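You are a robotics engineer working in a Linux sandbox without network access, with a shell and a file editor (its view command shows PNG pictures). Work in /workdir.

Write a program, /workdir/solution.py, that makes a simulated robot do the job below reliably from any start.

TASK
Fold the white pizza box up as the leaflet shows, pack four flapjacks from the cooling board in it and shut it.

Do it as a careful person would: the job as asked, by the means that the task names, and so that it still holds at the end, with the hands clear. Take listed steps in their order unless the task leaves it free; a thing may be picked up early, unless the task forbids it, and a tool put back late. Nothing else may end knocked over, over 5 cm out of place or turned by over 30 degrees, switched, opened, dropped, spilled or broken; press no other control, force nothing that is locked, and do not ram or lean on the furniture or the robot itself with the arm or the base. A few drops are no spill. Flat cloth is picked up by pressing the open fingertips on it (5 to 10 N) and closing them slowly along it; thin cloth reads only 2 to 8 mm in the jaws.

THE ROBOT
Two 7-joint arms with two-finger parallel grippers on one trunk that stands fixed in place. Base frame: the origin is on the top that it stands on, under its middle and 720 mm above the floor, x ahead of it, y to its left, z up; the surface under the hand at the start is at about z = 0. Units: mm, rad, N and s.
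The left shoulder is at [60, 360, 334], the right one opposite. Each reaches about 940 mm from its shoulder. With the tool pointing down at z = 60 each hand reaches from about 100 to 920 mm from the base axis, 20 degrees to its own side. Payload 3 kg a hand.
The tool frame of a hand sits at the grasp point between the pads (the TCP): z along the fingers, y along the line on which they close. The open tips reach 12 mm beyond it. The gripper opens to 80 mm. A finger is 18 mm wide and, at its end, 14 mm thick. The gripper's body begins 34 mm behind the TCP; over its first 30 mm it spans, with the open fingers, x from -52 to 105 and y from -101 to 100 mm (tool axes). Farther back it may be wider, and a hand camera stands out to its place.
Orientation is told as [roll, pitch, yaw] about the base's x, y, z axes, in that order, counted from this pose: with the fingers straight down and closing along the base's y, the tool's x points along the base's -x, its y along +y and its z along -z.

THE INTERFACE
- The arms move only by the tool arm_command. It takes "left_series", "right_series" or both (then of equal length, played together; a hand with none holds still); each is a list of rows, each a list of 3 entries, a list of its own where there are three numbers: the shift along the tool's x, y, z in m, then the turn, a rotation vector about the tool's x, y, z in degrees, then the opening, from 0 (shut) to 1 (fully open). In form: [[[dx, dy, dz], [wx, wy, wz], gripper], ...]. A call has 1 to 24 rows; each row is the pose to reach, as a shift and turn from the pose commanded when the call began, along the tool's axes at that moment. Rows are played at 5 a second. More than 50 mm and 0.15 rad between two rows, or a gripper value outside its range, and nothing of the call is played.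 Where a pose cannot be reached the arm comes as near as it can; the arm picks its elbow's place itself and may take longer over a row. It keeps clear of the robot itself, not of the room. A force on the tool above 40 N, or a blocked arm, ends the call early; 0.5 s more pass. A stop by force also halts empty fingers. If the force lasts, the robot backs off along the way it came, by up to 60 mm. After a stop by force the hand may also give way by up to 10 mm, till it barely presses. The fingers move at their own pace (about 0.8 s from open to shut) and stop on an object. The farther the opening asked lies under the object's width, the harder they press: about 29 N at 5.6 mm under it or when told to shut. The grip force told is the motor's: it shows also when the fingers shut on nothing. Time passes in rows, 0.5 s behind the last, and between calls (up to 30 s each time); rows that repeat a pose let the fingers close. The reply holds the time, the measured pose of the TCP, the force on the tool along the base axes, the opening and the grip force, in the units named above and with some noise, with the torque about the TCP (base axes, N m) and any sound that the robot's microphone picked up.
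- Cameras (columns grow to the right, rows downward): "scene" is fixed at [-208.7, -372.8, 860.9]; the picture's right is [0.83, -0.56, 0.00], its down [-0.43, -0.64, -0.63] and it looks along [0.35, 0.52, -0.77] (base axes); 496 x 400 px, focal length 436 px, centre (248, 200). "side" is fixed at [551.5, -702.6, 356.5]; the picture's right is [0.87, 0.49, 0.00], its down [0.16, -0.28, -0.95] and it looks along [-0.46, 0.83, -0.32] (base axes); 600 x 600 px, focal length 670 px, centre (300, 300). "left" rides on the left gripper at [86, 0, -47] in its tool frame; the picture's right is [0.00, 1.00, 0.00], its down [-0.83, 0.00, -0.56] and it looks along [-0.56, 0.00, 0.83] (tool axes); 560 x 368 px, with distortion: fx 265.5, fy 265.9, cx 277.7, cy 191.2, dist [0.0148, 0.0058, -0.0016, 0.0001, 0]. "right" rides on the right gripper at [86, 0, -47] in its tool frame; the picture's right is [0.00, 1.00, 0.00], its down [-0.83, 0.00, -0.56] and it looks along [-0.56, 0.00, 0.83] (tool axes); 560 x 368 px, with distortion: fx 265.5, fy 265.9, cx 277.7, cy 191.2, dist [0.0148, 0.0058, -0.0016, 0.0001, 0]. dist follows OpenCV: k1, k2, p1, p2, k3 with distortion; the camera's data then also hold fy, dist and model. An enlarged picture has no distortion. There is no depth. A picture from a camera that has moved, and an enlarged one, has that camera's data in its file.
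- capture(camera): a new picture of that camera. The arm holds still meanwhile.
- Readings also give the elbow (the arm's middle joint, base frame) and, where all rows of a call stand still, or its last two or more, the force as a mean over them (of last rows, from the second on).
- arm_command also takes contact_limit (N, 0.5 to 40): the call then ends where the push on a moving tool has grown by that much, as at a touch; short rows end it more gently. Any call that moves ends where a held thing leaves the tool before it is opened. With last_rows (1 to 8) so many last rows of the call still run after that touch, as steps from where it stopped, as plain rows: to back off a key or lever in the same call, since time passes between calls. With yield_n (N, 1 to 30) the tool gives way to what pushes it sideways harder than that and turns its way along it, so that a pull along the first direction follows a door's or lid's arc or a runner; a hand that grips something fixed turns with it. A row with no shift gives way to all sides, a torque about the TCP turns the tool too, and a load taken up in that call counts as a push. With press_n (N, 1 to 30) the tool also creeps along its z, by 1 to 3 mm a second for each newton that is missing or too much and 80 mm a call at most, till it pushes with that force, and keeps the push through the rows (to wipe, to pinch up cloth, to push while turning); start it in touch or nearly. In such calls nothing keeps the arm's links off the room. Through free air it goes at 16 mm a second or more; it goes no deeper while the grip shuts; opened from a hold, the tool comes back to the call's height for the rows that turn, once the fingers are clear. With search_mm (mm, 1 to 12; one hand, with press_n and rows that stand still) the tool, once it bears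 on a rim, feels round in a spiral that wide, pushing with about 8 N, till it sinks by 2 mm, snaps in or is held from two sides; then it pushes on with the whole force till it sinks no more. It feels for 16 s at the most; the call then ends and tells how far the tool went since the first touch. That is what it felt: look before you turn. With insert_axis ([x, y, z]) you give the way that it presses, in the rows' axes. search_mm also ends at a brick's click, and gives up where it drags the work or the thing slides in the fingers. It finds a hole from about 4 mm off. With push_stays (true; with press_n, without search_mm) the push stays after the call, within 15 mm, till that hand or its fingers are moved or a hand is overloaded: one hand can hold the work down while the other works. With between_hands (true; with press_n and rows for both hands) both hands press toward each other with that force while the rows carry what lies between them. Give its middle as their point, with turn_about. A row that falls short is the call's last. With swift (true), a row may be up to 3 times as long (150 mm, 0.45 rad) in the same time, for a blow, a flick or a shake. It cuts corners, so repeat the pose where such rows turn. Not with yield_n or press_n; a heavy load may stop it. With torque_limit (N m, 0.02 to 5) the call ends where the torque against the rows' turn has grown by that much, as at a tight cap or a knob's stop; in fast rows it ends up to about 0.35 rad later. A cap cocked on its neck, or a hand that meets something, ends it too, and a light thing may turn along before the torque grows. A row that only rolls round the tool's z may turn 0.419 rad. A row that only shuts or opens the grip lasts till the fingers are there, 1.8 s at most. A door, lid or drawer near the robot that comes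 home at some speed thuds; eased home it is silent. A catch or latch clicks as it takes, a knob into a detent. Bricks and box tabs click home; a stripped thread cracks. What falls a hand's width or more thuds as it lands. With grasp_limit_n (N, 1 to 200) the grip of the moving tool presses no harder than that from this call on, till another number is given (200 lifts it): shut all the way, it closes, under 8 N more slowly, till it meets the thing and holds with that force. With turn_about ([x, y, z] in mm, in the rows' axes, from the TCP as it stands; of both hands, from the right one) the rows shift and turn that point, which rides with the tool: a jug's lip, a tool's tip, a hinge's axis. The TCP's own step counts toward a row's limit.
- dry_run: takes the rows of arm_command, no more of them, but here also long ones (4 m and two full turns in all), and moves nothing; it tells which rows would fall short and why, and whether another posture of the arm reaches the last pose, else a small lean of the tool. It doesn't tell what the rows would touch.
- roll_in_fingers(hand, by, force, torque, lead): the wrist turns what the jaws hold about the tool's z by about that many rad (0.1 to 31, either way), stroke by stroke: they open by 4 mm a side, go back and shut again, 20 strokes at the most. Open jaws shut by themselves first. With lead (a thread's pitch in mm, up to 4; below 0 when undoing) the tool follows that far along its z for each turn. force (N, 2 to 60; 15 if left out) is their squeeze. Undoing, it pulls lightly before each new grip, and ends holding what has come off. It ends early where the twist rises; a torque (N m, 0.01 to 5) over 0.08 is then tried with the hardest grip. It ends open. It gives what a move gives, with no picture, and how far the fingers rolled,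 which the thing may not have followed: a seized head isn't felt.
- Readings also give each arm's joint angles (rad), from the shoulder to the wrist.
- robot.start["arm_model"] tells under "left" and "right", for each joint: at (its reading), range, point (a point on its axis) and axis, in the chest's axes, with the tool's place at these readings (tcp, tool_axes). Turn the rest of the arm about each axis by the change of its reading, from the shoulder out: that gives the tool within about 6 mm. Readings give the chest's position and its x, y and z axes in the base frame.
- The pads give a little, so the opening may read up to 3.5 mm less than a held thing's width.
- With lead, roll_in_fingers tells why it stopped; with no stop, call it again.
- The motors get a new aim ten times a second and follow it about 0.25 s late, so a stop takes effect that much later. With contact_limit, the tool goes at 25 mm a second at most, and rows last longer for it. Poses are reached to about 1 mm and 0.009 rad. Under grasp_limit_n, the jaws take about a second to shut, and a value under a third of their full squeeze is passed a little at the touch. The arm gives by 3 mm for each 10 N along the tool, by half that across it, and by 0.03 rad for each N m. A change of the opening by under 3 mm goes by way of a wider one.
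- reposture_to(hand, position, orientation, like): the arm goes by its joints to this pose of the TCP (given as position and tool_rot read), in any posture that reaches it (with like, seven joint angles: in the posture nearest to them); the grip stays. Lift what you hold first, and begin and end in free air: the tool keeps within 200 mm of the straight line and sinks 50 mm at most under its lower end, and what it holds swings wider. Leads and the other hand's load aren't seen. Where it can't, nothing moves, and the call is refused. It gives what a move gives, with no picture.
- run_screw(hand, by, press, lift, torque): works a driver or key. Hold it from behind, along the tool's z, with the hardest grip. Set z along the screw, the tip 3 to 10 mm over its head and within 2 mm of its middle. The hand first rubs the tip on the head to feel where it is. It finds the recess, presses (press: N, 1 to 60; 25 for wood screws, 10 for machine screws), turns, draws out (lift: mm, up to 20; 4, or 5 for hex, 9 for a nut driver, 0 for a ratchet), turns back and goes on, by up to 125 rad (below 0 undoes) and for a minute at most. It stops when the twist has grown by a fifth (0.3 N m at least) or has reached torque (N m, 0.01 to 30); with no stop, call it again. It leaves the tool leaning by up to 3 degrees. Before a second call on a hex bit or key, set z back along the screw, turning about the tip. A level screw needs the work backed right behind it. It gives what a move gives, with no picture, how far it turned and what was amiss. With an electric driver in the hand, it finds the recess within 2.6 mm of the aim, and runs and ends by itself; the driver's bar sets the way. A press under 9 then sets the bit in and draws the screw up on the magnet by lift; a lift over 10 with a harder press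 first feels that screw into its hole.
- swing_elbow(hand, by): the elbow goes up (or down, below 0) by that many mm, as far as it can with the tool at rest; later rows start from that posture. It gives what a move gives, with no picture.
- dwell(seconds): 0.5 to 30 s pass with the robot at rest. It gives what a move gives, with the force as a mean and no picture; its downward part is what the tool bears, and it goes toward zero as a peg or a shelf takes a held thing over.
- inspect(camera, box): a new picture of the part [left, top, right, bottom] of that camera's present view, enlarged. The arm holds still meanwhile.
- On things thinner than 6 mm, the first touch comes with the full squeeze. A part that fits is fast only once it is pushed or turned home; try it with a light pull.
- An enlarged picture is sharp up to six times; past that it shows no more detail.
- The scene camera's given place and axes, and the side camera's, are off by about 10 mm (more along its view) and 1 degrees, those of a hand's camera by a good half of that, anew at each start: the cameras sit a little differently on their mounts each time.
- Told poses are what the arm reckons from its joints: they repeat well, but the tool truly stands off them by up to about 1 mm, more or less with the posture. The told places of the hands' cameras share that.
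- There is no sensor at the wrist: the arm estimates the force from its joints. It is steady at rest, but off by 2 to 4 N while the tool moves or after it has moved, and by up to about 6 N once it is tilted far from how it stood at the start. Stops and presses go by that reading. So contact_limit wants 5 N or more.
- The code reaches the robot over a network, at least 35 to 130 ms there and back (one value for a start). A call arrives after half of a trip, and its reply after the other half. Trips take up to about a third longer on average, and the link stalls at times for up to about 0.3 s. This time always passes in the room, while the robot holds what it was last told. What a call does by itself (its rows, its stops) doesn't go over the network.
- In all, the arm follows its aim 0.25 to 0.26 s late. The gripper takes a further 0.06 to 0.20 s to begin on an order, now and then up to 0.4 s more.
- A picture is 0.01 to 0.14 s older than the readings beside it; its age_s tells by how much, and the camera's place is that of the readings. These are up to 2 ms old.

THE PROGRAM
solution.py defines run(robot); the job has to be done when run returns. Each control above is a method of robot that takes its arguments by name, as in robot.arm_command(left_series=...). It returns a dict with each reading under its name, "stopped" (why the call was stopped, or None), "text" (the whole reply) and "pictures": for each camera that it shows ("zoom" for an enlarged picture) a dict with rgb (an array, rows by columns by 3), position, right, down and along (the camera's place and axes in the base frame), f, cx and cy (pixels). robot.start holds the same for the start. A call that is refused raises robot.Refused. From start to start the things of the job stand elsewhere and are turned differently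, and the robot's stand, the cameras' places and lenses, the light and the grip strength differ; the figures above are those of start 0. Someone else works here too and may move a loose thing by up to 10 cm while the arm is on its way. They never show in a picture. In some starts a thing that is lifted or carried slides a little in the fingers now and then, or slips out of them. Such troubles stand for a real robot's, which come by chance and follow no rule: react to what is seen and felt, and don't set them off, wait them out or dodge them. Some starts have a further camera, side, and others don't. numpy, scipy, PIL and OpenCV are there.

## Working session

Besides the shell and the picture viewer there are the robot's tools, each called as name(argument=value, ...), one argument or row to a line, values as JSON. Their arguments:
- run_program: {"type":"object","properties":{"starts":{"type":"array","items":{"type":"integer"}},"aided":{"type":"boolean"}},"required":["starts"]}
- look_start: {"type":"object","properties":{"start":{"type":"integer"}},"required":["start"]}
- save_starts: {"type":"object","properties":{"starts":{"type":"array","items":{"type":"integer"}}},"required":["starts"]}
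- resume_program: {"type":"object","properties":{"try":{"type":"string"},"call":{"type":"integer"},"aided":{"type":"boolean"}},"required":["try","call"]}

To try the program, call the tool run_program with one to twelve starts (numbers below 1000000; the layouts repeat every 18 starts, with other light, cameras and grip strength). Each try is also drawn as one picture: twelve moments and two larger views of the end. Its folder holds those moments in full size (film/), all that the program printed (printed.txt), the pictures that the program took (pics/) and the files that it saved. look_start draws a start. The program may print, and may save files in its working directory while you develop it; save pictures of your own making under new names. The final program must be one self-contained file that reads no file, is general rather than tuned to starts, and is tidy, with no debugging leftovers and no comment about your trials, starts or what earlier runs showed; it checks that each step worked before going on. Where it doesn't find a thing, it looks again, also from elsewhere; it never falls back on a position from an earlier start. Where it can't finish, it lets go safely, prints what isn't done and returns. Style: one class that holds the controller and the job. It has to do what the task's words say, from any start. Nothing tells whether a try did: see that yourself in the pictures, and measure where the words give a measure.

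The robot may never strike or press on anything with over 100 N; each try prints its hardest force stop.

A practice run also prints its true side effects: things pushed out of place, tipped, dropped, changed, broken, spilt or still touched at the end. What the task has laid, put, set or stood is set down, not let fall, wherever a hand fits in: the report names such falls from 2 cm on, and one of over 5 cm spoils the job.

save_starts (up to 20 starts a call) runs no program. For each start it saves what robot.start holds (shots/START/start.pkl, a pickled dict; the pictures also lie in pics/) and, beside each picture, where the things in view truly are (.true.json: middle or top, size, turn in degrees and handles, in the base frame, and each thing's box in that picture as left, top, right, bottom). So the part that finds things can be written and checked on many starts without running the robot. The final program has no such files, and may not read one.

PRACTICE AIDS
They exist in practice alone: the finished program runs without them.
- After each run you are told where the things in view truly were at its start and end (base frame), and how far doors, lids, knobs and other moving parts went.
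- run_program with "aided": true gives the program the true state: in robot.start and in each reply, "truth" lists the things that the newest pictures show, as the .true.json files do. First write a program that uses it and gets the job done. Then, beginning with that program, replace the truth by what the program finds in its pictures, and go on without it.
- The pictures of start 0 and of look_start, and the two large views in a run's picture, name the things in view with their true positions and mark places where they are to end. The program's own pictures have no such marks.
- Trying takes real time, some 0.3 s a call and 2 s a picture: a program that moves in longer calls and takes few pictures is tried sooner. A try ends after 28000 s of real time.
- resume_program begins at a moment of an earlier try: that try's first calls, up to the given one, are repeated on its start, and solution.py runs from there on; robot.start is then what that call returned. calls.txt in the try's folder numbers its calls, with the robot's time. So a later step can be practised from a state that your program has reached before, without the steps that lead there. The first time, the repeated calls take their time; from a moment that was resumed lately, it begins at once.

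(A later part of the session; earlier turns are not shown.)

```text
truly, at the start (base frame, mm): white pizza box middle [170.0, -124.0, 2.0], turned -86.0 degrees; flapjack middle [98.0, 134.0, 19.0], turned -87.0 degrees; white pizza box inside top [172.0, -124.0, 3.0], turned -86.0 degrees; flapjack middle [202.0, 134.0, 19.0], turned -83.0 degrees; flapjack middle [202.0, 226.0, 19.0], turned -91.0 degrees; flapjack middle [98.0, 226.0, 19.0], turned -84.0 degrees; leaflet middle [451.0, 296.0, 133.0], turned -85.0 degrees; white pizza box lid flap middle [457.0, -104.0, 2.0], turned to 0.0 degrees (shut 90.0, open 0.0); white pizza box left lid wing middle [363.0, -24.0, 2.0], turned to 0.0 degrees (shut 90.0, open 0.0); white pizza box lid middle [366.0, -110.0, 2.0], turned to 0.0 degrees (shut 90.0, open 0.0); white pizza box left back ear middle [264.0, -22.0, 2.0], turned to 0.0 degrees (shut 90.0, open 0.0); white pizza box right lid wing middle [375.0, -196.0, 2.0], turned to 0.0 degrees (shut 90.0, open 0.0)
truly, at the end (base frame, mm): white pizza box middle [352.0, -170.0, 2.0], turned -91.0 degrees; flapjack middle [314.0, -198.0, 14.0], turned -90.0 degrees; white pizza box inside top [354.0, -170.0, 3.0], turned -91.0 degrees; flapjack middle [315.0, -139.0, 14.0], turned -91.0 degrees; flapjack middle [387.0, -201.0, 14.0], turned -91.0 degrees; flapjack middle [389.0, -141.0, 14.0], turned -93.0 degrees; white pizza box lid middle [357.0, -170.0, 38.0], turned to 91.4 degrees (shut 90.0, open 0.0); white pizza box left lid wing middle [357.0, -97.0, 24.0], turned to 86.8 degrees (shut 90.0, open 0.0); white pizza box wall top middle [274.0, -168.0, 40.0], turned to 82.4 degrees (shut 90.0, open 0.0); white pizza box left side middle [354.0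, -93.0, 21.0], turned to 88.9 degrees (shut 90.0, open 0.0); white pizza box left back ear middle [432.0, -116.0, 21.0], turned to 89.8 degrees (shut 90.0, open 0.0); white pizza box back wall middle [434.0, -171.0, 21.0], turned to 89.4 degrees (shut 90.0, open 0.0); white pizza box lid flap middle [281.0, -168.0, 23.0], turned to 88.6 degrees (shut 90.0, open 0.0); white pizza box inner wall middle [277.0, -168.0, 22.0], turned to 96.4 degrees (shut 90.0, open 0.0); white pizza box right lid wing middle [353.0, -242.0, 24.0], turned to 87.0 degrees (shut 90.0, open 0.0); white pizza box left front ear middle [275.0, -114.0, 21.0], turned to 89.5 degrees (shut 90.0, open 0.0)
truly, parts that move: white pizza box lid flap turns from 90 (shut) to 0 (open) degrees: 0 at the start, 0 to 105 on the way, 88.6 at the end; white pizza box left lid wing turns from 90 (shut) to 0 (open) degrees: 0 at the start, 0 to 95.9 on the way, 86.8 at the end; white pizza box lid turns from 90 (shut) to 0 (open) degrees: 0 at the start, -0.5 to 91.4 on the way, 91.4 at the end; white pizza box left back ear turns from 90 (shut) to 0 (open) degrees: 0 at the start, -27.3 to 153.9 on the way, 89.8 at the end; white pizza box right lid wing turns from 90 (shut) to 0 (open) degrees: 0 at the start, 0 to 96.6 on the way, 87 at the end; white pizza box back wall turns from 90 (shut) to 0 (open) degrees: -0 at the start, -0.7 to 90.6 on the way, 89.4 at the end; white pizza box right back ear turns from 90 (shut) to 0 (open) degrees: 0 at the start, -55.7 to 146.1 on the way, 89.4 at the end; white pizza box left side turns from 90 (shut) to 0 (open) degrees: 0 at the start, -0.1 to 145.6 on the way, 88.9 at the end

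start 110: the program ran to its end; ended at 727 s after 343 calls; force stops 0; side effects: none; picture: runs/102_start110/film.png
truly, at the start (base frame, mm): white pizza box middle [170.0, -125.0, 2.0], turned -99.0 degrees; flapjack middle [202.0, 226.0, 19.0], turned -91.0 degrees; white pizza box inside top [171.0, -126.0, 3.0], turned -99.0 degrees; flapjack middle [98.0, 226.0, 19.0], turned -84.0 degrees; flapjack middle [202.0, 134.0, 19.0], turned -83.0 degrees; flapjack middle [98.0, 134.0, 19.0], turned -87.0 degrees; leaflet middle [452.0, 299.0, 133.0], turned -88.0 degrees; light switch middle [739.0, 550.0, 430.0], turned to 8.0 degrees (shut -8.0, open 8.0); white pizza box lid flap middle [454.0, -169.0, 2.0], turned to 0.0 degrees (shut 90.0, open 0.0); white pizza box left lid wing middle [379.0, -70.0, 2.0], turned to 0.0 degrees (shut 90.0, open 0.0); white pizza box lid middle [364.0, -155.0, 2.0], turned to 0.0 degrees (shut 90.0, open 0.0)
truly, at the end (base frame, mm): white pizza box middle [348.0, -170.0, 2.0], turned -90.0 degrees; flapjack middle [311.0, -200.0, 14.0], turned -89.0 degrees; white pizza box inside top [349.0, -170.0, 3.0], turned -90.0 degrees; flapjack middle [311.0, -140.0, 14.0], turned -90.0 degrees; flapjack middle [384.0, -140.0, 14.0], turned -89.0 degrees; white pizza box lid middle [353.0, -170.0, 38.0], turned to 90.8 degrees (shut 90.0, open 0.0); white pizza box left lid wing middle [350.0, -97.0, 24.0], turned to 86.8 degrees (shut 90.0, open 0.0); white pizza box wall top middle [269.0, -171.0, 40.0], turned to 82.0 degrees (shut 90.0, open 0.0); white pizza box left side middle [347.0, -93.0, 21.0], turned to 88.9 degrees (shut 90.0, open 0.0); white pizza box left back ear middle [426.0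, -115.0, 21.0], turned to 89.6 degrees (shut 90.0, open 0.0); white pizza box back wall middle [429.0, -170.0, 21.0], turned to 90.1 degrees (shut 90.0, open 0.0); white pizza box lid flap middle [276.0, -171.0, 22.0], turned to 89.4 degrees (shut 90.0, open 0.0); white pizza box inner wall middle [273.0, -171.0, 22.0], turned to 96.8 degrees (shut 90.0, open 0.0); white pizza box right lid wing middle [351.0, -243.0, 24.0], turned to 87.0 degrees (shut 90.0, open 0.0); white pizza box left front ear middle [269.0, -117.0, 21.0], turned to 89.5 degrees (shut 90.0, open 0.0); white pizza box front wall middle [266.0, -171.0, 21.0], turned to 89.2 degrees (shut 90.0, open 0.0)
truly, parts that move: light switch turns from -8 (shut) to 8 (open) degrees: 8 at the start, 8 to 8 on the way, 8 at the end; white pizza box lid flap turns from 90 (shut) to 0 (open) degrees: 0 at the start, 0 to 105.1 on the way, 89.4 at the end; white pizza box left lid wing turns from 90 (shut) to 0 (open) degrees: 0 at the start, -0.3 to 96.7 on the way, 86.8 at the end; white pizza box lid turns from 90 (shut) to 0 (open) degrees: 0 at the start, -0.5 to 90.8 on the way, 90.8 at the end; white pizza box left back ear turns from 90 (shut) to 0 (open) degrees: 0 at the start, -27.9 to 150.3 on the way, 89.6 at the end; white pizza box back wall turns from 90 (shut) to 0 (open) degrees: -0 at the start, -0.7 to 90.7 on the way, 90.1 at the end; white pizza box right lid wing turns from 90 (shut) to 0 (open) degrees: 0 at the start, -0.3 to 96 on the way, 87 at the end; white pizza box left side turns from 90 (shut) to 0 (open) degrees: 0 at the start, -0.1 to 146.3 on the way, 88.9 at the end
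pack flapjack 1: the flapjack is no longer where it was seen

start 111: the program ran to its end; ended at 731 s after 331 calls; force stops 0; side effects: none; picture: runs/102_start111/film.png
truly, at the start (base frame, mm): white pizza box middle [136.0, -126.0, 2.0], turned -88.0 degrees; flapjack middle [48.0, 226.0, 19.0], turned -84.0 degrees; white pizza box inside top [137.0, -126.0, 3.0], turned -88.0 degrees; flapjack middle [152.0, 134.0, 19.0], turned -83.0 degrees; flapjack middle [48.0, 134.0, 19.0], turned -87.0 degrees; flapjack middle [152.0, 226.0, 19.0], turned -91.0 degrees; leaflet middle [400.0, 313.0, 133.0], turned -87.0 degrees; light switch middle [689.0, 550.0, 430.0], turned to 8.0 degrees (shut -8.0, open 8.0); white pizza box lid flap middle [423.0, -118.0, 2.0], turned to 0.0 degrees (shut 90.0, open 0.0); white pizza box left lid wing middle [332.0, -34.0, 2.0], turned to 0.0 degrees (shut 90.0, open 0.0); white pizza box lid middle [332.0, -121.0, 2.0], turned to 0.0 degrees (shut 90.0, open 0.0); white pizza box left back ear middle [233.0, -28.0, 2.0], turned to 0.0 degrees (shut 90.0, open 0.0)
truly, at the end (base frame, mm): white pizza box middle [349.0, -173.0, 2.0], turned -93.0 degrees; flapjack middle [308.0, -199.0, 14.0], turned -96.0 degrees; white pizza box inside top [351.0, -173.0, 3.0], turned -93.0 degrees; flapjack middle [313.0, -141.0, 14.0], turned -93.0 degrees; flapjack middle [383.0, -205.0, 14.0], turned -93.0 degrees; flapjack middle [386.0, -145.0, 14.0], turned -94.0 degrees; white pizza box lid middle [354.0, -173.0, 38.0], turned to 91.2 degrees (shut 90.0, open 0.0); white pizza box left lid wing middle [356.0, -100.0, 24.0], turned to 87.0 degrees (shut 90.0, open 0.0); white pizza box wall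 top middle [270.0, -168.0, 40.0], turned to 86.3 degrees (shut 90.0, open 0.0); white pizza box left side middle [353.0, -96.0, 21.0], turned to 89.7 degrees (shut 90.0, open 0.0); white pizza box left back ear middle [430.0, -122.0, 20.0], turned to 89.5 degrees (shut 90.0, open 0.0); white pizza box back wall middle [430.0, -177.0, 21.0], turned to 89.6 degrees (shut 90.0, open 0.0); white pizza box lid flap middle [278.0, -169.0, 23.0], turned to 88.9 degrees (shut 90.0, open 0.0); white pizza box inner wall middle [274.0, -168.0, 21.0], turned to 92.6 degrees (shut 90.0, open 0.0); white pizza box right lid wing middle [348.0, -245.0, 24.0], turned to 87.0 degrees (shut 90.0, open 0.0); white pizza box left front ear middle [273.0, -115.0, 21.0], turned to 89.5 degrees (shut 90.0, open 0.0)
truly, parts that move: light switch turns from -8 (shut) to 8 (open) degrees: 8 at the start, 8 to 8 on the way, 8 at the end; white pizza box lid flap turns from 90 (shut) to 0 (open) degrees: 0 at the start, -4.5 to 104.8 on the way, 88.9 at the end; white pizza box left lid wing turns from 90 (shut) to 0 (open) degrees: 0 at the start, -0.2 to 96.7 on the way, 87 at the end; white pizza box lid turns from 90 (shut) to 0 (open) degrees: 0 at the start, -0.5 to 91.2 on the way, 91.2 at the end; white pizza box left back ear turns from 90 (shut) to 0 (open) degrees: 0 at the start, -41.8 to 151.6 on the way, 89.5 at the end; white pizza box back wall turns from 90 (shut) to 0 (open) degrees: -0 at the start, -0.8 to 90.7 on the way, 89.6 at the end; white pizza box right lid wing turns from 90 (shut) to 0 (open) degrees: 0 at the start, 0 to 95.5 on the way, 87 at the end; white pizza box right back ear turns from 90 (shut) to 0 (open) degrees: 0 at the start, -43.3 to 149.7 on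 the way, 89.5 at the end

start 112: the program ran to its end; ended at 759 s after 370 calls; force stops 1, the hardest at 40 N; side effects: none; picture: runs/102_start112/film.png
truly, at the start (base frame, mm): white pizza box middle [168.0, -124.0, 2.0], turned -93.0 degrees; flapjack middle [202.0, 226.0, 19.0], turned -91.0 degrees; white pizza box inside top [170.0, -124.0, 3.0], turned -93.0 degrees; flapjack middle [98.0, 226.0, 19.0], turned -84.0 degrees; flapjack middle [98.0, 134.0, 19.0], turned -87.0 degrees; flapjack middle [202.0, 134.0, 19.0], turned -83.0 degrees; leaflet middle [447.0, 292.0, 133.0], turned -91.0 degrees; white pizza box lid flap middle [455.0, -137.0, 2.0], turned to 0.0 degrees (shut 90.0, open 0.0); light switch middle [739.0, 550.0, 430.0], turned to 8.0 degrees (shut -8.0, open 8.0); white pizza box left lid wing middle [371.0, -47.0, 2.0], turned to 0.0 degrees (shut 90.0, open 0.0); white pizza box lid middle [364.0, -133.0, 2.0], turned to 0.0 degrees (shut 90.0, open 0.0); cooling board middle [150.0, 180.0, 4.0], turned -90.0 degrees; white pizza box right lid wing middle [363.0, -219.0, 2.0], turned to 0.0 degrees (shut 90.0, open 0.0)
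truly, at the end (base frame, mm): white pizza box middle [350.0, -171.0, 2.0], turned -92.0 degrees; flapjack middle [311.0, -202.0, 14.0], turned -89.0 degrees; white pizza box inside top [351.0, -171.0, 3.0], turned -92.0 degrees; flapjack middle [313.0, -140.0, 14.0], turned -92.0 degrees; flapjack middle [385.0, -204.0, 14.0], turned -92.0 degrees; flapjack middle [387.0, -145.0, 14.0], turned -92.0 degrees; white pizza box lid middle [355.0, -171.0, 38.0], turned to 91.3 degrees (shut 90.0, open 0.0); white pizza box left lid wing middle [355.0, -99.0, 24.0], turned to 86.8 degrees (shut 90.0, open 0.0); white pizza box wall top middle [271.0, -169.0, 40.0], turned to 84.2 degrees (shut 90.0, open 0.0); white pizza box left side middle [352.0, -94.0, 21.0], turned to 88.9 degrees (shut 90.0, open 0.0); white pizza box left back ear middle [430.0, -119.0, 21.0], turned to 89.8 degrees (shut 90.0, open 0.0); white pizza box back wall middle [431.0, -174.0, 21.0], turned to 89.5 degrees (shut 90.0, open 0.0); white pizza box lid flap middle [279.0, -169.0, 23.0], turned to 88.8 degrees (shut 90.0, open 0.0); white pizza box inner wall middle [275.0, -169.0, 22.0], turned to 94.7 degrees (shut 90.0, open 0.0); white pizza box right lid wing middle [350.0, -244.0, 24.0], turned to 87.0 degrees (shut 90.0, open 0.0); white pizza box left front ear middle [273.0, -115.0, 21.0], turned to 89.5 degrees (shut 90.0, open 0.0)
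truly, parts that move: white pizza box lid flap turns from 90 (shut) to 0 (open) degrees: 0 at the start, 0 to 105 on the way, 88.8 at the end; light switch turns from -8 (shut) to 8 (open) degrees: 8 at the start, 8 to 8 on the way, 8 at the end; white pizza box left lid wing turns from 90 (shut) to 0 (open) degrees: 0 at the start, -0.3 to 96.3 on the way, 86.8 at the end; white pizza box lid turns from 90 (shut) to 0 (open) degrees: 0 at the start, -0.5 to 91.3 on the way, 91.3 at the end; white pizza box right lid wing turns from 90 (shut) to 0 (open) degrees: 0 at the start, -0.1 to 96.5 on the way, 87 at the end; white pizza box left back ear turns from 90 (shut) to 0 (open) degrees: 0 at the start, -28 to 153.9 on the way, 89.8 at the end; white pizza box back wall turns from 90 (shut) to 0 (open) degrees: -0 at the start, -0.7 to 90.6 on the way, 89.5 at the end; white pizza box right back ear turns from 90 (shut) to 0 (open) degrees: 0 at the start, -49.8 to 148 on the way, 89.5 at the end
fold the right side up: the right hand was held up: stopped in row 5 (right hand): the force on the tool passed its limit at 40 N (the readings are from after the stop); the commanded pose is now the measured one
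pack flapjack 2: the flapjack didn't come along: stopped in row 9 (right hand): the held thing left the tool; the commanded pose is now the measured one

start 113: the program ran to its end; ended at 710 s after 328 calls; force stops 0; side effects: none; picture: runs/102_start113/film.png
truly, at the start (base frame, mm): white pizza box middle [179.0, -124.0, 2.0], turned -95.0 degrees; flapjack middle [202.0, 226.0, 19.0], turned -91.0 degrees; white pizza box inside top [181.0, -124.0, 3.0], turned -95.0 degrees; flapjack middle [98.0, 226.0, 19.0], turned -84.0 degrees; flapjack middle [202.0, 134.0, 19.0], turned -83.0 degrees; flapjack middle [98.0, 134.0, 19.0], turned -87.0 degrees; leaflet middle [469.0, 302.0, 133.0], turned -81.0 degrees; white pizza box lid flap middle [465.0, -148.0, 2.0], turned to 0.0 degrees (shut 90.0, open 0.0); white pizza box left lid wing middle [385.0, -55.0, 2.0], turned to 0.0 degrees (shut 90.0, open 0.0); white pizza box lid middle [375.0, -140.0, 2.0], turned to 0.0 degrees (shut 90.0, open 0.0); white pizza box right lid wing middle [370.0, -227.0, 2.0], turned to 0.0 degrees (shut 90.0, open 0.0); white pizza box left back ear middle [287.0, -37.0, 2.0], turned to 0.0 degrees (shut 90.0, open 0.0); white pizza box back wall middle [279.0, -132.0, 2.0], turned to -0.0 degrees (shut 90.0, open 0.0); white pizza box right back ear middle [271.0, -227.0, 2.0], turned to 0.0 degrees (shut 90.0, open 0.0)
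truly, at the end (base frame, mm): white pizza box middle [351.0, -171.0, 2.0], turned -91.0 degrees; flapjack middle [313.0, -201.0, 14.0], turned -91.0 degrees; white pizza box inside top [352.0, -171.0, 3.0], turned -91.0 degrees; flapjack middle [314.0, -143.0, 14.0], turned -90.0 degrees; flapjack middle [387.0, -203.0, 14.0], turned -91.0 degrees; flapjack middle [388.0, -143.0, 14.0], turned -91.0 degrees; white pizza box lid middle [356.0, -171.0, 39.0], turned to 91.1 degrees (shut 90.0, open 0.0); white pizza box left lid wing middle [355.0, -99.0, 24.0], turned to 86.8 degrees (shut 90.0, open 0.0); white pizza box wall top middle [272.0, -170.0, 40.0], turned to 84.2 degrees (shut 90.0, open 0.0); white pizza box left side middle [352.0, -94.0, 21.0], turned to 88.9 degrees (shut 90.0, open 0.0); white pizza box left back ear middle [430.0, -118.0, 21.0], turned to 89.8 degrees (shut 90.0, open 0.0); white pizza box back wall middle [433.0, -173.0, 21.0], turned to 89.5 degrees (shut 90.0, open 0.0); white pizza box lid flap middle [280.0, -170.0, 23.0], turned to 88.9 degrees (shut 90.0, open 0.0); white pizza box inner wall middle [276.0, -170.0, 22.0], turned to 94.7 degrees (shut 90.0, open 0.0); white pizza box right lid wing middle [352.0, -244.0, 24.0], turned to 87.0 degrees (shut 90.0, open 0.0); white pizza box left front ear middle [273.0, -117.0, 21.0], turned to 89.5 degrees (shut 90.0, open 0.0)
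truly, parts that move: white pizza box lid flap turns from 90 (shut) to 0 (open) degrees: 0 at the start, -1.4 to 105.2 on the way, 88.9 at the end; white pizza box left lid wing turns from 90 (shut) to 0 (open) degrees: 0 at the start, -0.3 to 96.7 on the way, 86.8 at the end; white pizza box lid turns from 90 (shut) to 0 (open) degrees: 0 at the start, -0.5 to 91.1 on the way, 91.1 at the end; white pizza box right lid wing turns from 90 (shut) to 0 (open) degrees: 0 at the start, -0.1 to 95.8 on the way, 87 at the end; white pizza box left back ear turns from 90 (shut) to 0 (open) degrees: 0 at the start, -27.9 to 153.1 on the way, 89.8 at the end; white pizza box back wall turns from 90 (shut) to 0 (open) degrees: -0 at the start, -0.6 to 90.7 on the way, 89.5 at the end; white pizza box right back ear turns from 90 (shut) to 0 (open) degrees: 0 at the start, -48.7 to 146.3 on the way, 89.5 at the end; white pizza box left side turns from 90 (shut) to 0 (open) degrees: 0 at the start, 0 to 146.2 on the way, 88.9 at the end

start 114: the program ran to its end; ended at 704 s after 328 calls; force stops 0; side effects: none; picture: runs/102_start114/film.png
truly, at the start (base frame, mm): white pizza box middle [168.0, -112.0, 2.0], turned -92.0 degrees; flapjack middle [98.0, 226.0, 19.0], turned -84.0 degrees; white pizza box inside top [170.0, -113.0, 3.0], turned -92.0 degrees; flapjack middle [202.0, 134.0, 19.0], turned -83.0 degrees; flapjack middle [202.0, 226.0, 19.0], turned -91.0 degrees; flapjack middle [98.0, 134.0, 19.0], turned -87.0 degrees; leaflet middle [468.0, 291.0, 133.0], turned -98.0 degrees; white pizza box lid flap middle [456.0, -122.0, 2.0], turned to 0.0 degrees (shut 90.0, open 0.0); white pizza box left lid wing middle [370.0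, -33.0, 2.0], turned to 0.0 degrees (shut 90.0, open 0.0); light switch middle [739.0, 550.0, 430.0], turned to 8.0 degrees (shut -8.0, open 8.0); white pizza box lid middle [365.0, -119.0, 2.0], turned to 0.0 degrees (shut 90.0, open 0.0); white pizza box left back ear middle [271.0, -20.0, 2.0], turned to 0.0 degrees (shut 90.0, open 0.0); white pizza box right lid wing middle [364.0, -205.0, 2.0], turned to 0.0 degrees (shut 90.0, open 0.0); white pizza box back wall middle [269.0, -116.0, 2.0], turned to -0.0 degrees (shut 90.0, open 0.0)
truly, at the end (base frame, mm): white pizza box middle [350.0, -173.0, 2.0], turned -92.0 degrees; flapjack middle [310.0, -202.0, 14.0], turned -92.0 degrees; white pizza box inside top [352.0, -173.0, 3.0], turned -92.0 degrees; flapjack middle [313.0, -143.0, 14.0], turned -89.0 degrees; flapjack middle [386.0, -144.0, 14.0], turned -93.0 degrees; white pizza box lid middle [355.0, -173.0, 38.0], turned to 91.4 degrees (shut 90.0, open 0.0); white pizza box left lid wing middle [356.0, -100.0, 24.0], turned to 87.0 degrees (shut 90.0, open 0.0); white pizza box wall top middle [272.0, -170.0, 40.0], turned to 86.2 degrees (shut 90.0, open 0.0); white pizza box left side middle [353.0, -96.0, 21.0], turned to 89.7 degrees (shut 90.0, open 0.0); white pizza box left back ear middle [430.0, -121.0, 20.0], turned to 90.0 degrees (shut 90.0, open 0.0); white pizza box back wall middle [432.0, -176.0, 21.0], turned to 89.9 degrees (shut 90.0, open 0.0); white pizza box lid flap middle [279.0, -170.0, 21.0], turned to 88.8 degrees (shut 90.0, open 0.0); white pizza box inner wall middle [275.0, -170.0, 21.0], turned to 92.7 degrees (shut 90.0, open 0.0); white pizza box right lid wing middle [350.0, -246.0, 24.0], turned to 87.0 degrees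 (shut 90.0, open 0.0); white pizza box left front ear middle [274.0, -116.0, 21.0], turned to 89.5 degrees (shut 90.0, open 0.0); white pizza box front wall middle [268.0, -169.0, 21.0], turned to 89.2 degrees (shut 90.0, open 0.0)
truly, parts that move: white pizza box lid flap turns from 90 (shut) to 0 (open) degrees: 0 at the start, 0 to 105.2 on the way, 88.8 at the end; white pizza box left lid wing turns from 90 (shut) to 0 (open) degrees: 0 at the start, 0 to 96.7 on the way, 87 at the end; light switch turns from -8 (shut) to 8 (open) degrees: 8 at the start, 8 to 8 on the way, 8 at the end; white pizza box lid turns from 90 (shut) to 0 (open) degrees: 0 at the start, -0.5 to 91.4 on the way, 91.4 at the end; white pizza box left back ear turns from 90 (shut) to 0 (open) degrees: 0 at the start, -41 to 153.3 on the way, 90 at the end; white pizza box right lid wing turns from 90 (shut) to 0 (open) degrees: 0 at the start, -0.9 to 95.6 on the way, 87 at the end; white pizza box back wall turns from 90 (shut) to 0 (open) degrees: -0 at the start, -0.7 to 90.7 on the way, 89.9 at the end; white pizza box right back ear turns from 90 (shut) to 0 (open) degrees: 0 at the start, -46.8 to 149.7 on the way, 89.5 at the end

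start 115: the program ran to its end; ended at 705 s after 331 calls; force stops 0; side effects: none; picture: runs/102_start115/film.png
truly, at the start (base frame, mm): white pizza box middle [180.0, -126.0, 2.0], turned -82.0 degrees; flapjack middle [98.0, 226.0, 19.0], turned -84.0 degrees; white pizza box inside top [182.0, -126.0, 3.0], turned -82.0 degrees; flapjack middle [202.0, 226.0, 19.0], turned -91.0 degrees; flapjack middle [202.0, 134.0, 19.0], turned -83.0 degrees; flapjack middle [98.0, 134.0, 19.0], turned -87.0 degrees; leaflet middle [441.0, 305.0, 133.0], turned -93.0 degrees; white pizza box lid flap middle [465.0, -88.0, 2.0], turned to 0.0 degrees (shut 90.0, open 0.0); white pizza box left lid wing middle [366.0, -14.0, 2.0], turned to 0.0 degrees (shut 90.0, open 0.0); white pizza box lid middle [375.0, -100.0, 2.0], turned to 0.0 degrees (shut 90.0, open 0.0); white pizza box right lid wing middle [389.0, -185.0, 2.0], turned to 0.0 degrees (shut 90.0, open 0.0); white pizza box back wall middle [280.0, -113.0, 2.0], turned to -0.0 degrees (shut 90.0, open 0.0); white pizza box left back ear middle [267.0, -18.0, 2.0], turned to 0.0 degrees (shut 90.0, open 0.0)
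truly, at the end (base frame, mm): white pizza box middle [350.0, -171.0, 2.0], turned -91.0 degrees; flapjack middle [313.0, -200.0, 14.0], turned -90.0 degrees; white pizza box inside top [352.0, -171.0, 3.0], turned -91.0 degrees; flapjack middle [312.0, -143.0, 14.0], turned -91.0 degrees; flapjack middle [386.0, -202.0, 14.0], turned -91.0 degrees; flapjack middle [387.0, -143.0, 14.0], turned -93.0 degrees; white pizza box lid middle [355.0, -171.0, 38.0], turned to 90.9 degrees (shut 90.0, open 0.0); white pizza box left lid wing middle [354.0, -99.0, 24.0], turned to 86.8 degrees (shut 90.0, open 0.0); white pizza box wall top middle [272.0, -170.0, 40.0], turned to 83.9 degrees (shut 90.0, open 0.0); white pizza box left side middle [351.0, -94.0, 21.0], turned to 88.9 degrees (shut 90.0, open 0.0); white pizza box left back ear middle [429.0, -117.0, 21.0], turned to 89.7 degrees (shut 90.0, open 0.0); white pizza box back wall middle [432.0, -173.0, 21.0], turned to 89.8 degrees (shut 90.0, open 0.0); white pizza box lid flap middle [279.0, -170.0, 23.0], turned to 89.2 degrees (shut 90.0, open 0.0); white pizza box inner wall middle [275.0, -170.0, 22.0], turned to 94.9 degrees (shut 90.0, open 0.0); white pizza box left front ear middle [273.0, -117.0, 21.0], turned to 89.5 degrees (shut 90.0, open 0.0); white pizza box right lid wing middle [352.0, -244.0, 24.0], turned to 87.0 degrees (shut 90.0, open 0.0)
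truly, parts that move: white pizza box lid flap turns from 90 (shut) to 0 (open) degrees: 0 at the start, 0 to 105 on the way, 89.2 at the end; white pizza box left lid wing turns from 90 (shut) to 0 (open) degrees: 0 at the start, -0.3 to 95.9 on the way, 86.8 at the end; white pizza box lid turns from 90 (shut) to 0 (open) degrees: 0 at the start, -0.5 to 90.9 on the way, 90.9 at the end; white pizza box right lid wing turns from 90 (shut) to 0 (open) degrees: 0 at the start, -0.1 to 96.9 on the way, 87 at the end; white pizza box back wall turns from 90 (shut) to 0 (open) degrees: -0 at the start, -0.7 to 90.7 on the way, 89.8 at the end; white pizza box left back ear turns from 90 (shut) to 0 (open) degrees: 0 at the start, -27.9 to 155.8 on the way, 89.7 at the end; white pizza box right back ear turns from 90 (shut) to 0 (open) degrees: 0 at the start, -56.5 to 147.3 on the way, 89.5 at the end; white pizza box left side turns from 90 (shut) to 0 (open) degrees: 0 at the start, -0.1 to 146.2 on the way, 88.9 at the end

start 116: the program ran to its end; ended at 736 s after 349 calls; force stops 0; side effects: none; picture: runs/102_start116/film.png
truly, at the start (base frame, mm): white pizza box middle [158.0, -114.0, 2.0], turned -93.0 degrees; flapjack middle [202.0, 226.0, 19.0], turned -91.0 degrees; white pizza box inside top [159.0, -114.0, 3.0], turned -93.0 degrees; flapjack middle [98.0, 226.0, 19.0], turned -84.0 degrees; flapjack middle [202.0, 134.0, 19.0], turned -83.0 degrees; flapjack middle [98.0, 134.0, 19.0], turned -87.0 degrees; leaflet middle [430.0, 280.0, 133.0], turned -90.0 degrees; white pizza box left lid wing middle [361.0, -38.0, 2.0], turned to 0.0 degrees (shut 90.0, open 0.0); white pizza box lid flap middle [445.0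, -129.0, 2.0], turned to 0.0 degrees (shut 90.0, open 0.0); white pizza box lid middle [354.0, -124.0, 2.0], turned to 0.0 degrees (shut 90.0, open 0.0); white pizza box left back ear middle [262.0, -24.0, 2.0], turned to 0.0 degrees (shut 90.0, open 0.0)
truly, at the end (base frame, mm): white pizza box middle [351.0, -171.0, 2.0], turned -90.0 degrees; flapjack middle [313.0, -200.0, 14.0], turned -90.0 degrees; white pizza box inside top [353.0, -171.0, 3.0], turned -90.0 degrees; flapjack middle [312.0, -142.0, 14.0], turned -90.0 degrees; flapjack middle [387.0, -144.0, 14.0], turned -90.0 degrees; white pizza box lid middle [356.0, -171.0, 38.0], turned to 91.3 degrees (shut 90.0, open 0.0); white pizza box left lid wing middle [354.0, -98.0, 24.0], turned to 86.8 degrees (shut 90.0, open 0.0); white pizza box wall top middle [272.0, -171.0, 40.0], turned to 83.9 degrees (shut 90.0, open 0.0); white pizza box left side middle [351.0, -94.0, 21.0], turned to 88.9 degrees (shut 90.0, open 0.0); white pizza box left back ear middle [429.0, -116.0, 21.0], turned to 89.5 degrees (shut 90.0, open 0.0); white pizza box back wall middle [433.0, -171.0, 21.0], turned to 89.6 degrees (shut 90.0, open 0.0); white pizza box lid flap middle [280.0, -171.0, 23.0], turned to 88.8 degrees (shut 90.0, open 0.0); white pizza box inner wall middle [276.0, -171.0, 22.0], turned to 94.9 degrees (shut 90.0, open 0.0); white pizza box left front ear middle [273.0, -118.0, 21.0], turned to 89.5 degrees (shut 90.0, open 0.0); white pizza box right lid wing middle [354.0, -244.0, 24.0], turned to 87.0 degrees (shut 90.0, open 0.0); white pizza box front wall middle [269.0, -171.0, 21.0], turned to 89.2 degrees (shut 90.0, open 0.0)
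truly, parts that move: white pizza box left lid wing turns from 90 (shut) to 0 (open) degrees: 0 at the start, -0.2 to 96.5 on the way, 86.8 at the end; white pizza box lid flap turns from 90 (shut) to 0 (open) degrees: 0 at the start, 0 to 105 on the way, 88.8 at the end; white pizza box lid turns from 90 (shut) to 0 (open) degrees: 0 at the start, -0.5 to 91.3 on the way, 91.3 at the end; white pizza box left back ear turns from 90 (shut) to 0 (open) degrees: 0 at the start, -29.6 to 153.2 on the way, 89.5 at the end; white pizza box back wall turns from 90 (shut) to 0 (open) degrees: -0 at the start, -0.7 to 90.7 on the way, 89.6 at the end; white pizza box right lid wing turns from 90 (shut) to 0 (open) degrees: 0 at the start, -0.5 to 96.3 on the way, 87 at the end; white pizza box right back ear turns from 90 (shut) to 0 (open) degrees: 0 at the start, -48.8 to 146 on the way, 89.5 at the end; white pizza box left side turns from 90 (shut) to 0 (open) degrees: 0 at the start, -0.1 to 146.7 on the way, 88.9 at the end
pack flapjack 3: the flapjack didn't come along: stopped in row 4 (right hand): the held thing left the tool; the commanded pose is now the measured one

start 117: the program ran to its end; ended at 709 s after 325 calls; force stops 0; side effects: none; picture: runs/102_start117/film.png
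truly, at the start (base frame, mm): white pizza box middle [188.0, -116.0, 2.0], turned -91.0 degrees; flapjack middle [98.0, 226.0, 19.0], turned -84.0 degrees; white pizza box inside top [190.0, -116.0, 3.0], turned -91.0 degrees; flapjack middle [202.0, 226.0, 19.0], turned -91.0 degrees; flapjack middle [202.0, 134.0, 19.0], turned -83.0 degrees; flapjack middle [98.0, 134.0, 19.0], turned -87.0 degrees; leaflet middle [460.0, 300.0, 133.0], turned -95.0 degrees; white pizza box lid flap middle [475.0, -122.0, 2.0], turned to 0.0 degrees (shut 90.0, open 0.0); white pizza box left lid wing middle [389.0, -34.0, 2.0], turned to 0.0 degrees (shut 90.0, open 0.0); white pizza box lid middle [384.0, -120.0, 2.0], turned to 0.0 degrees (shut 90.0, open 0.0)
truly, at the end (base frame, mm): white pizza box middle [349.0, -169.0, 2.0], turned -90.0 degrees; flapjack middle [311.0, -197.0, 14.0], turned -92.0 degrees; white pizza box inside top [351.0, -169.0, 3.0], turned -90.0 degrees; flapjack middle [312.0, -141.0, 14.0], turned -89.0 degrees; flapjack middle [386.0, -140.0, 14.0], turned -91.0 degrees; white pizza box lid middle [354.0, -169.0, 38.0], turned to 91.3 degrees (shut 90.0, open 0.0); white pizza box left lid wing middle [352.0, -96.0, 24.0], turned to 86.8 degrees (shut 90.0, open 0.0); white pizza box wall top middle [270.0, -168.0, 40.0], turned to 84.4 degrees (shut 90.0, open 0.0); white pizza box left side middle [350.0, -92.0, 21.0], turned to 88.9 degrees (shut 90.0, open 0.0); white pizza box left back ear middle [428.0, -115.0, 21.0], turned to 89.5 degrees (shut 90.0, open 0.0); white pizza box back wall middle [431.0, -170.0, 21.0], turned to 89.5 degrees (shut 90.0, open 0.0); white pizza box lid flap middle [278.0, -169.0, 23.0], turned to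 88.7 degrees (shut 90.0, open 0.0); white pizza box inner wall middle [274.0, -168.0, 21.0], turned to 94.5 degrees (shut 90.0, open 0.0); white pizza box right lid wing middle [351.0, -242.0, 24.0], turned to 87.0 degrees (shut 90.0, open 0.0); white pizza box left front ear middle [271.0, -115.0, 21.0], turned to 89.5 degrees (shut 90.0, open 0.0); white pizza box front wall middle [267.0, -168.0, 21.0], turned to 89.2 degrees (shut 90.0, open 0.0)
truly, parts that move: white pizza box lid flap turns from 90 (shut) to 0 (open) degrees: 0 at the start, 0 to 105.1 on the way, 88.7 at the end; white pizza box left lid wing turns from 90 (shut) to 0 (open) degrees: 0 at the start, -0.6 to 96.4 on the way, 86.8 at the end; white pizza box lid turns from 90 (shut) to 0 (open) degrees: 0 at the start, -0.5 to 91.3 on the way, 91.3 at the end; white pizza box back wall turns from 90 (shut) to 0 (open) degrees: -0 at the start, -0.7 to 90.7 on the way, 89.5 at the end; white pizza box left back ear turns from 90 (shut) to 0 (open) degrees: 0 at the start, -33.9 to 152.4 on the way, 89.5 at the end; white pizza box right lid wing turns from 90 (shut) to 0 (open) degrees: 0 at the start, 0 to 95.5 on the way, 87 at the end; white pizza box right back ear turns from 90 (shut) to 0 (open) degrees: 0 at the start, -50.9 to 148.5 on the way, 89.5 at the end; white pizza box left side turns from 90 (shut) to 0 (open) degrees: 0 at the start, -0.1 to 147.6 on the way, 88.9 at the end
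```

```bash
cd /workdir/runs; python3 - <<'E'
import glob
from PIL import Image, ImageDraw
W,H=280,184
M=Image.new('RGB',(W*6,H*6))
for i,s in enumerate(range(106,118)):
    f=sorted(glob.glob(f'102_start{s}/pics/*_right.png'))
    for k,g in enumerate((f[-5],f[-3],f[-1])):
        im=Image.open(g).convert('RGB').resize((W,H),Image.LANCZOS)
        ImageDraw.Draw(im).text((3,3),f"{s} {g.split('/')[-1][:3]}",fill=(255,255,0))
        M.paste(im,((i%2*3+k)*W,i//2*H))
M.save('/tmp/a.png')
E
cmp ../solution.py 102_start117/solution.py && echo same
```

```text
same
```

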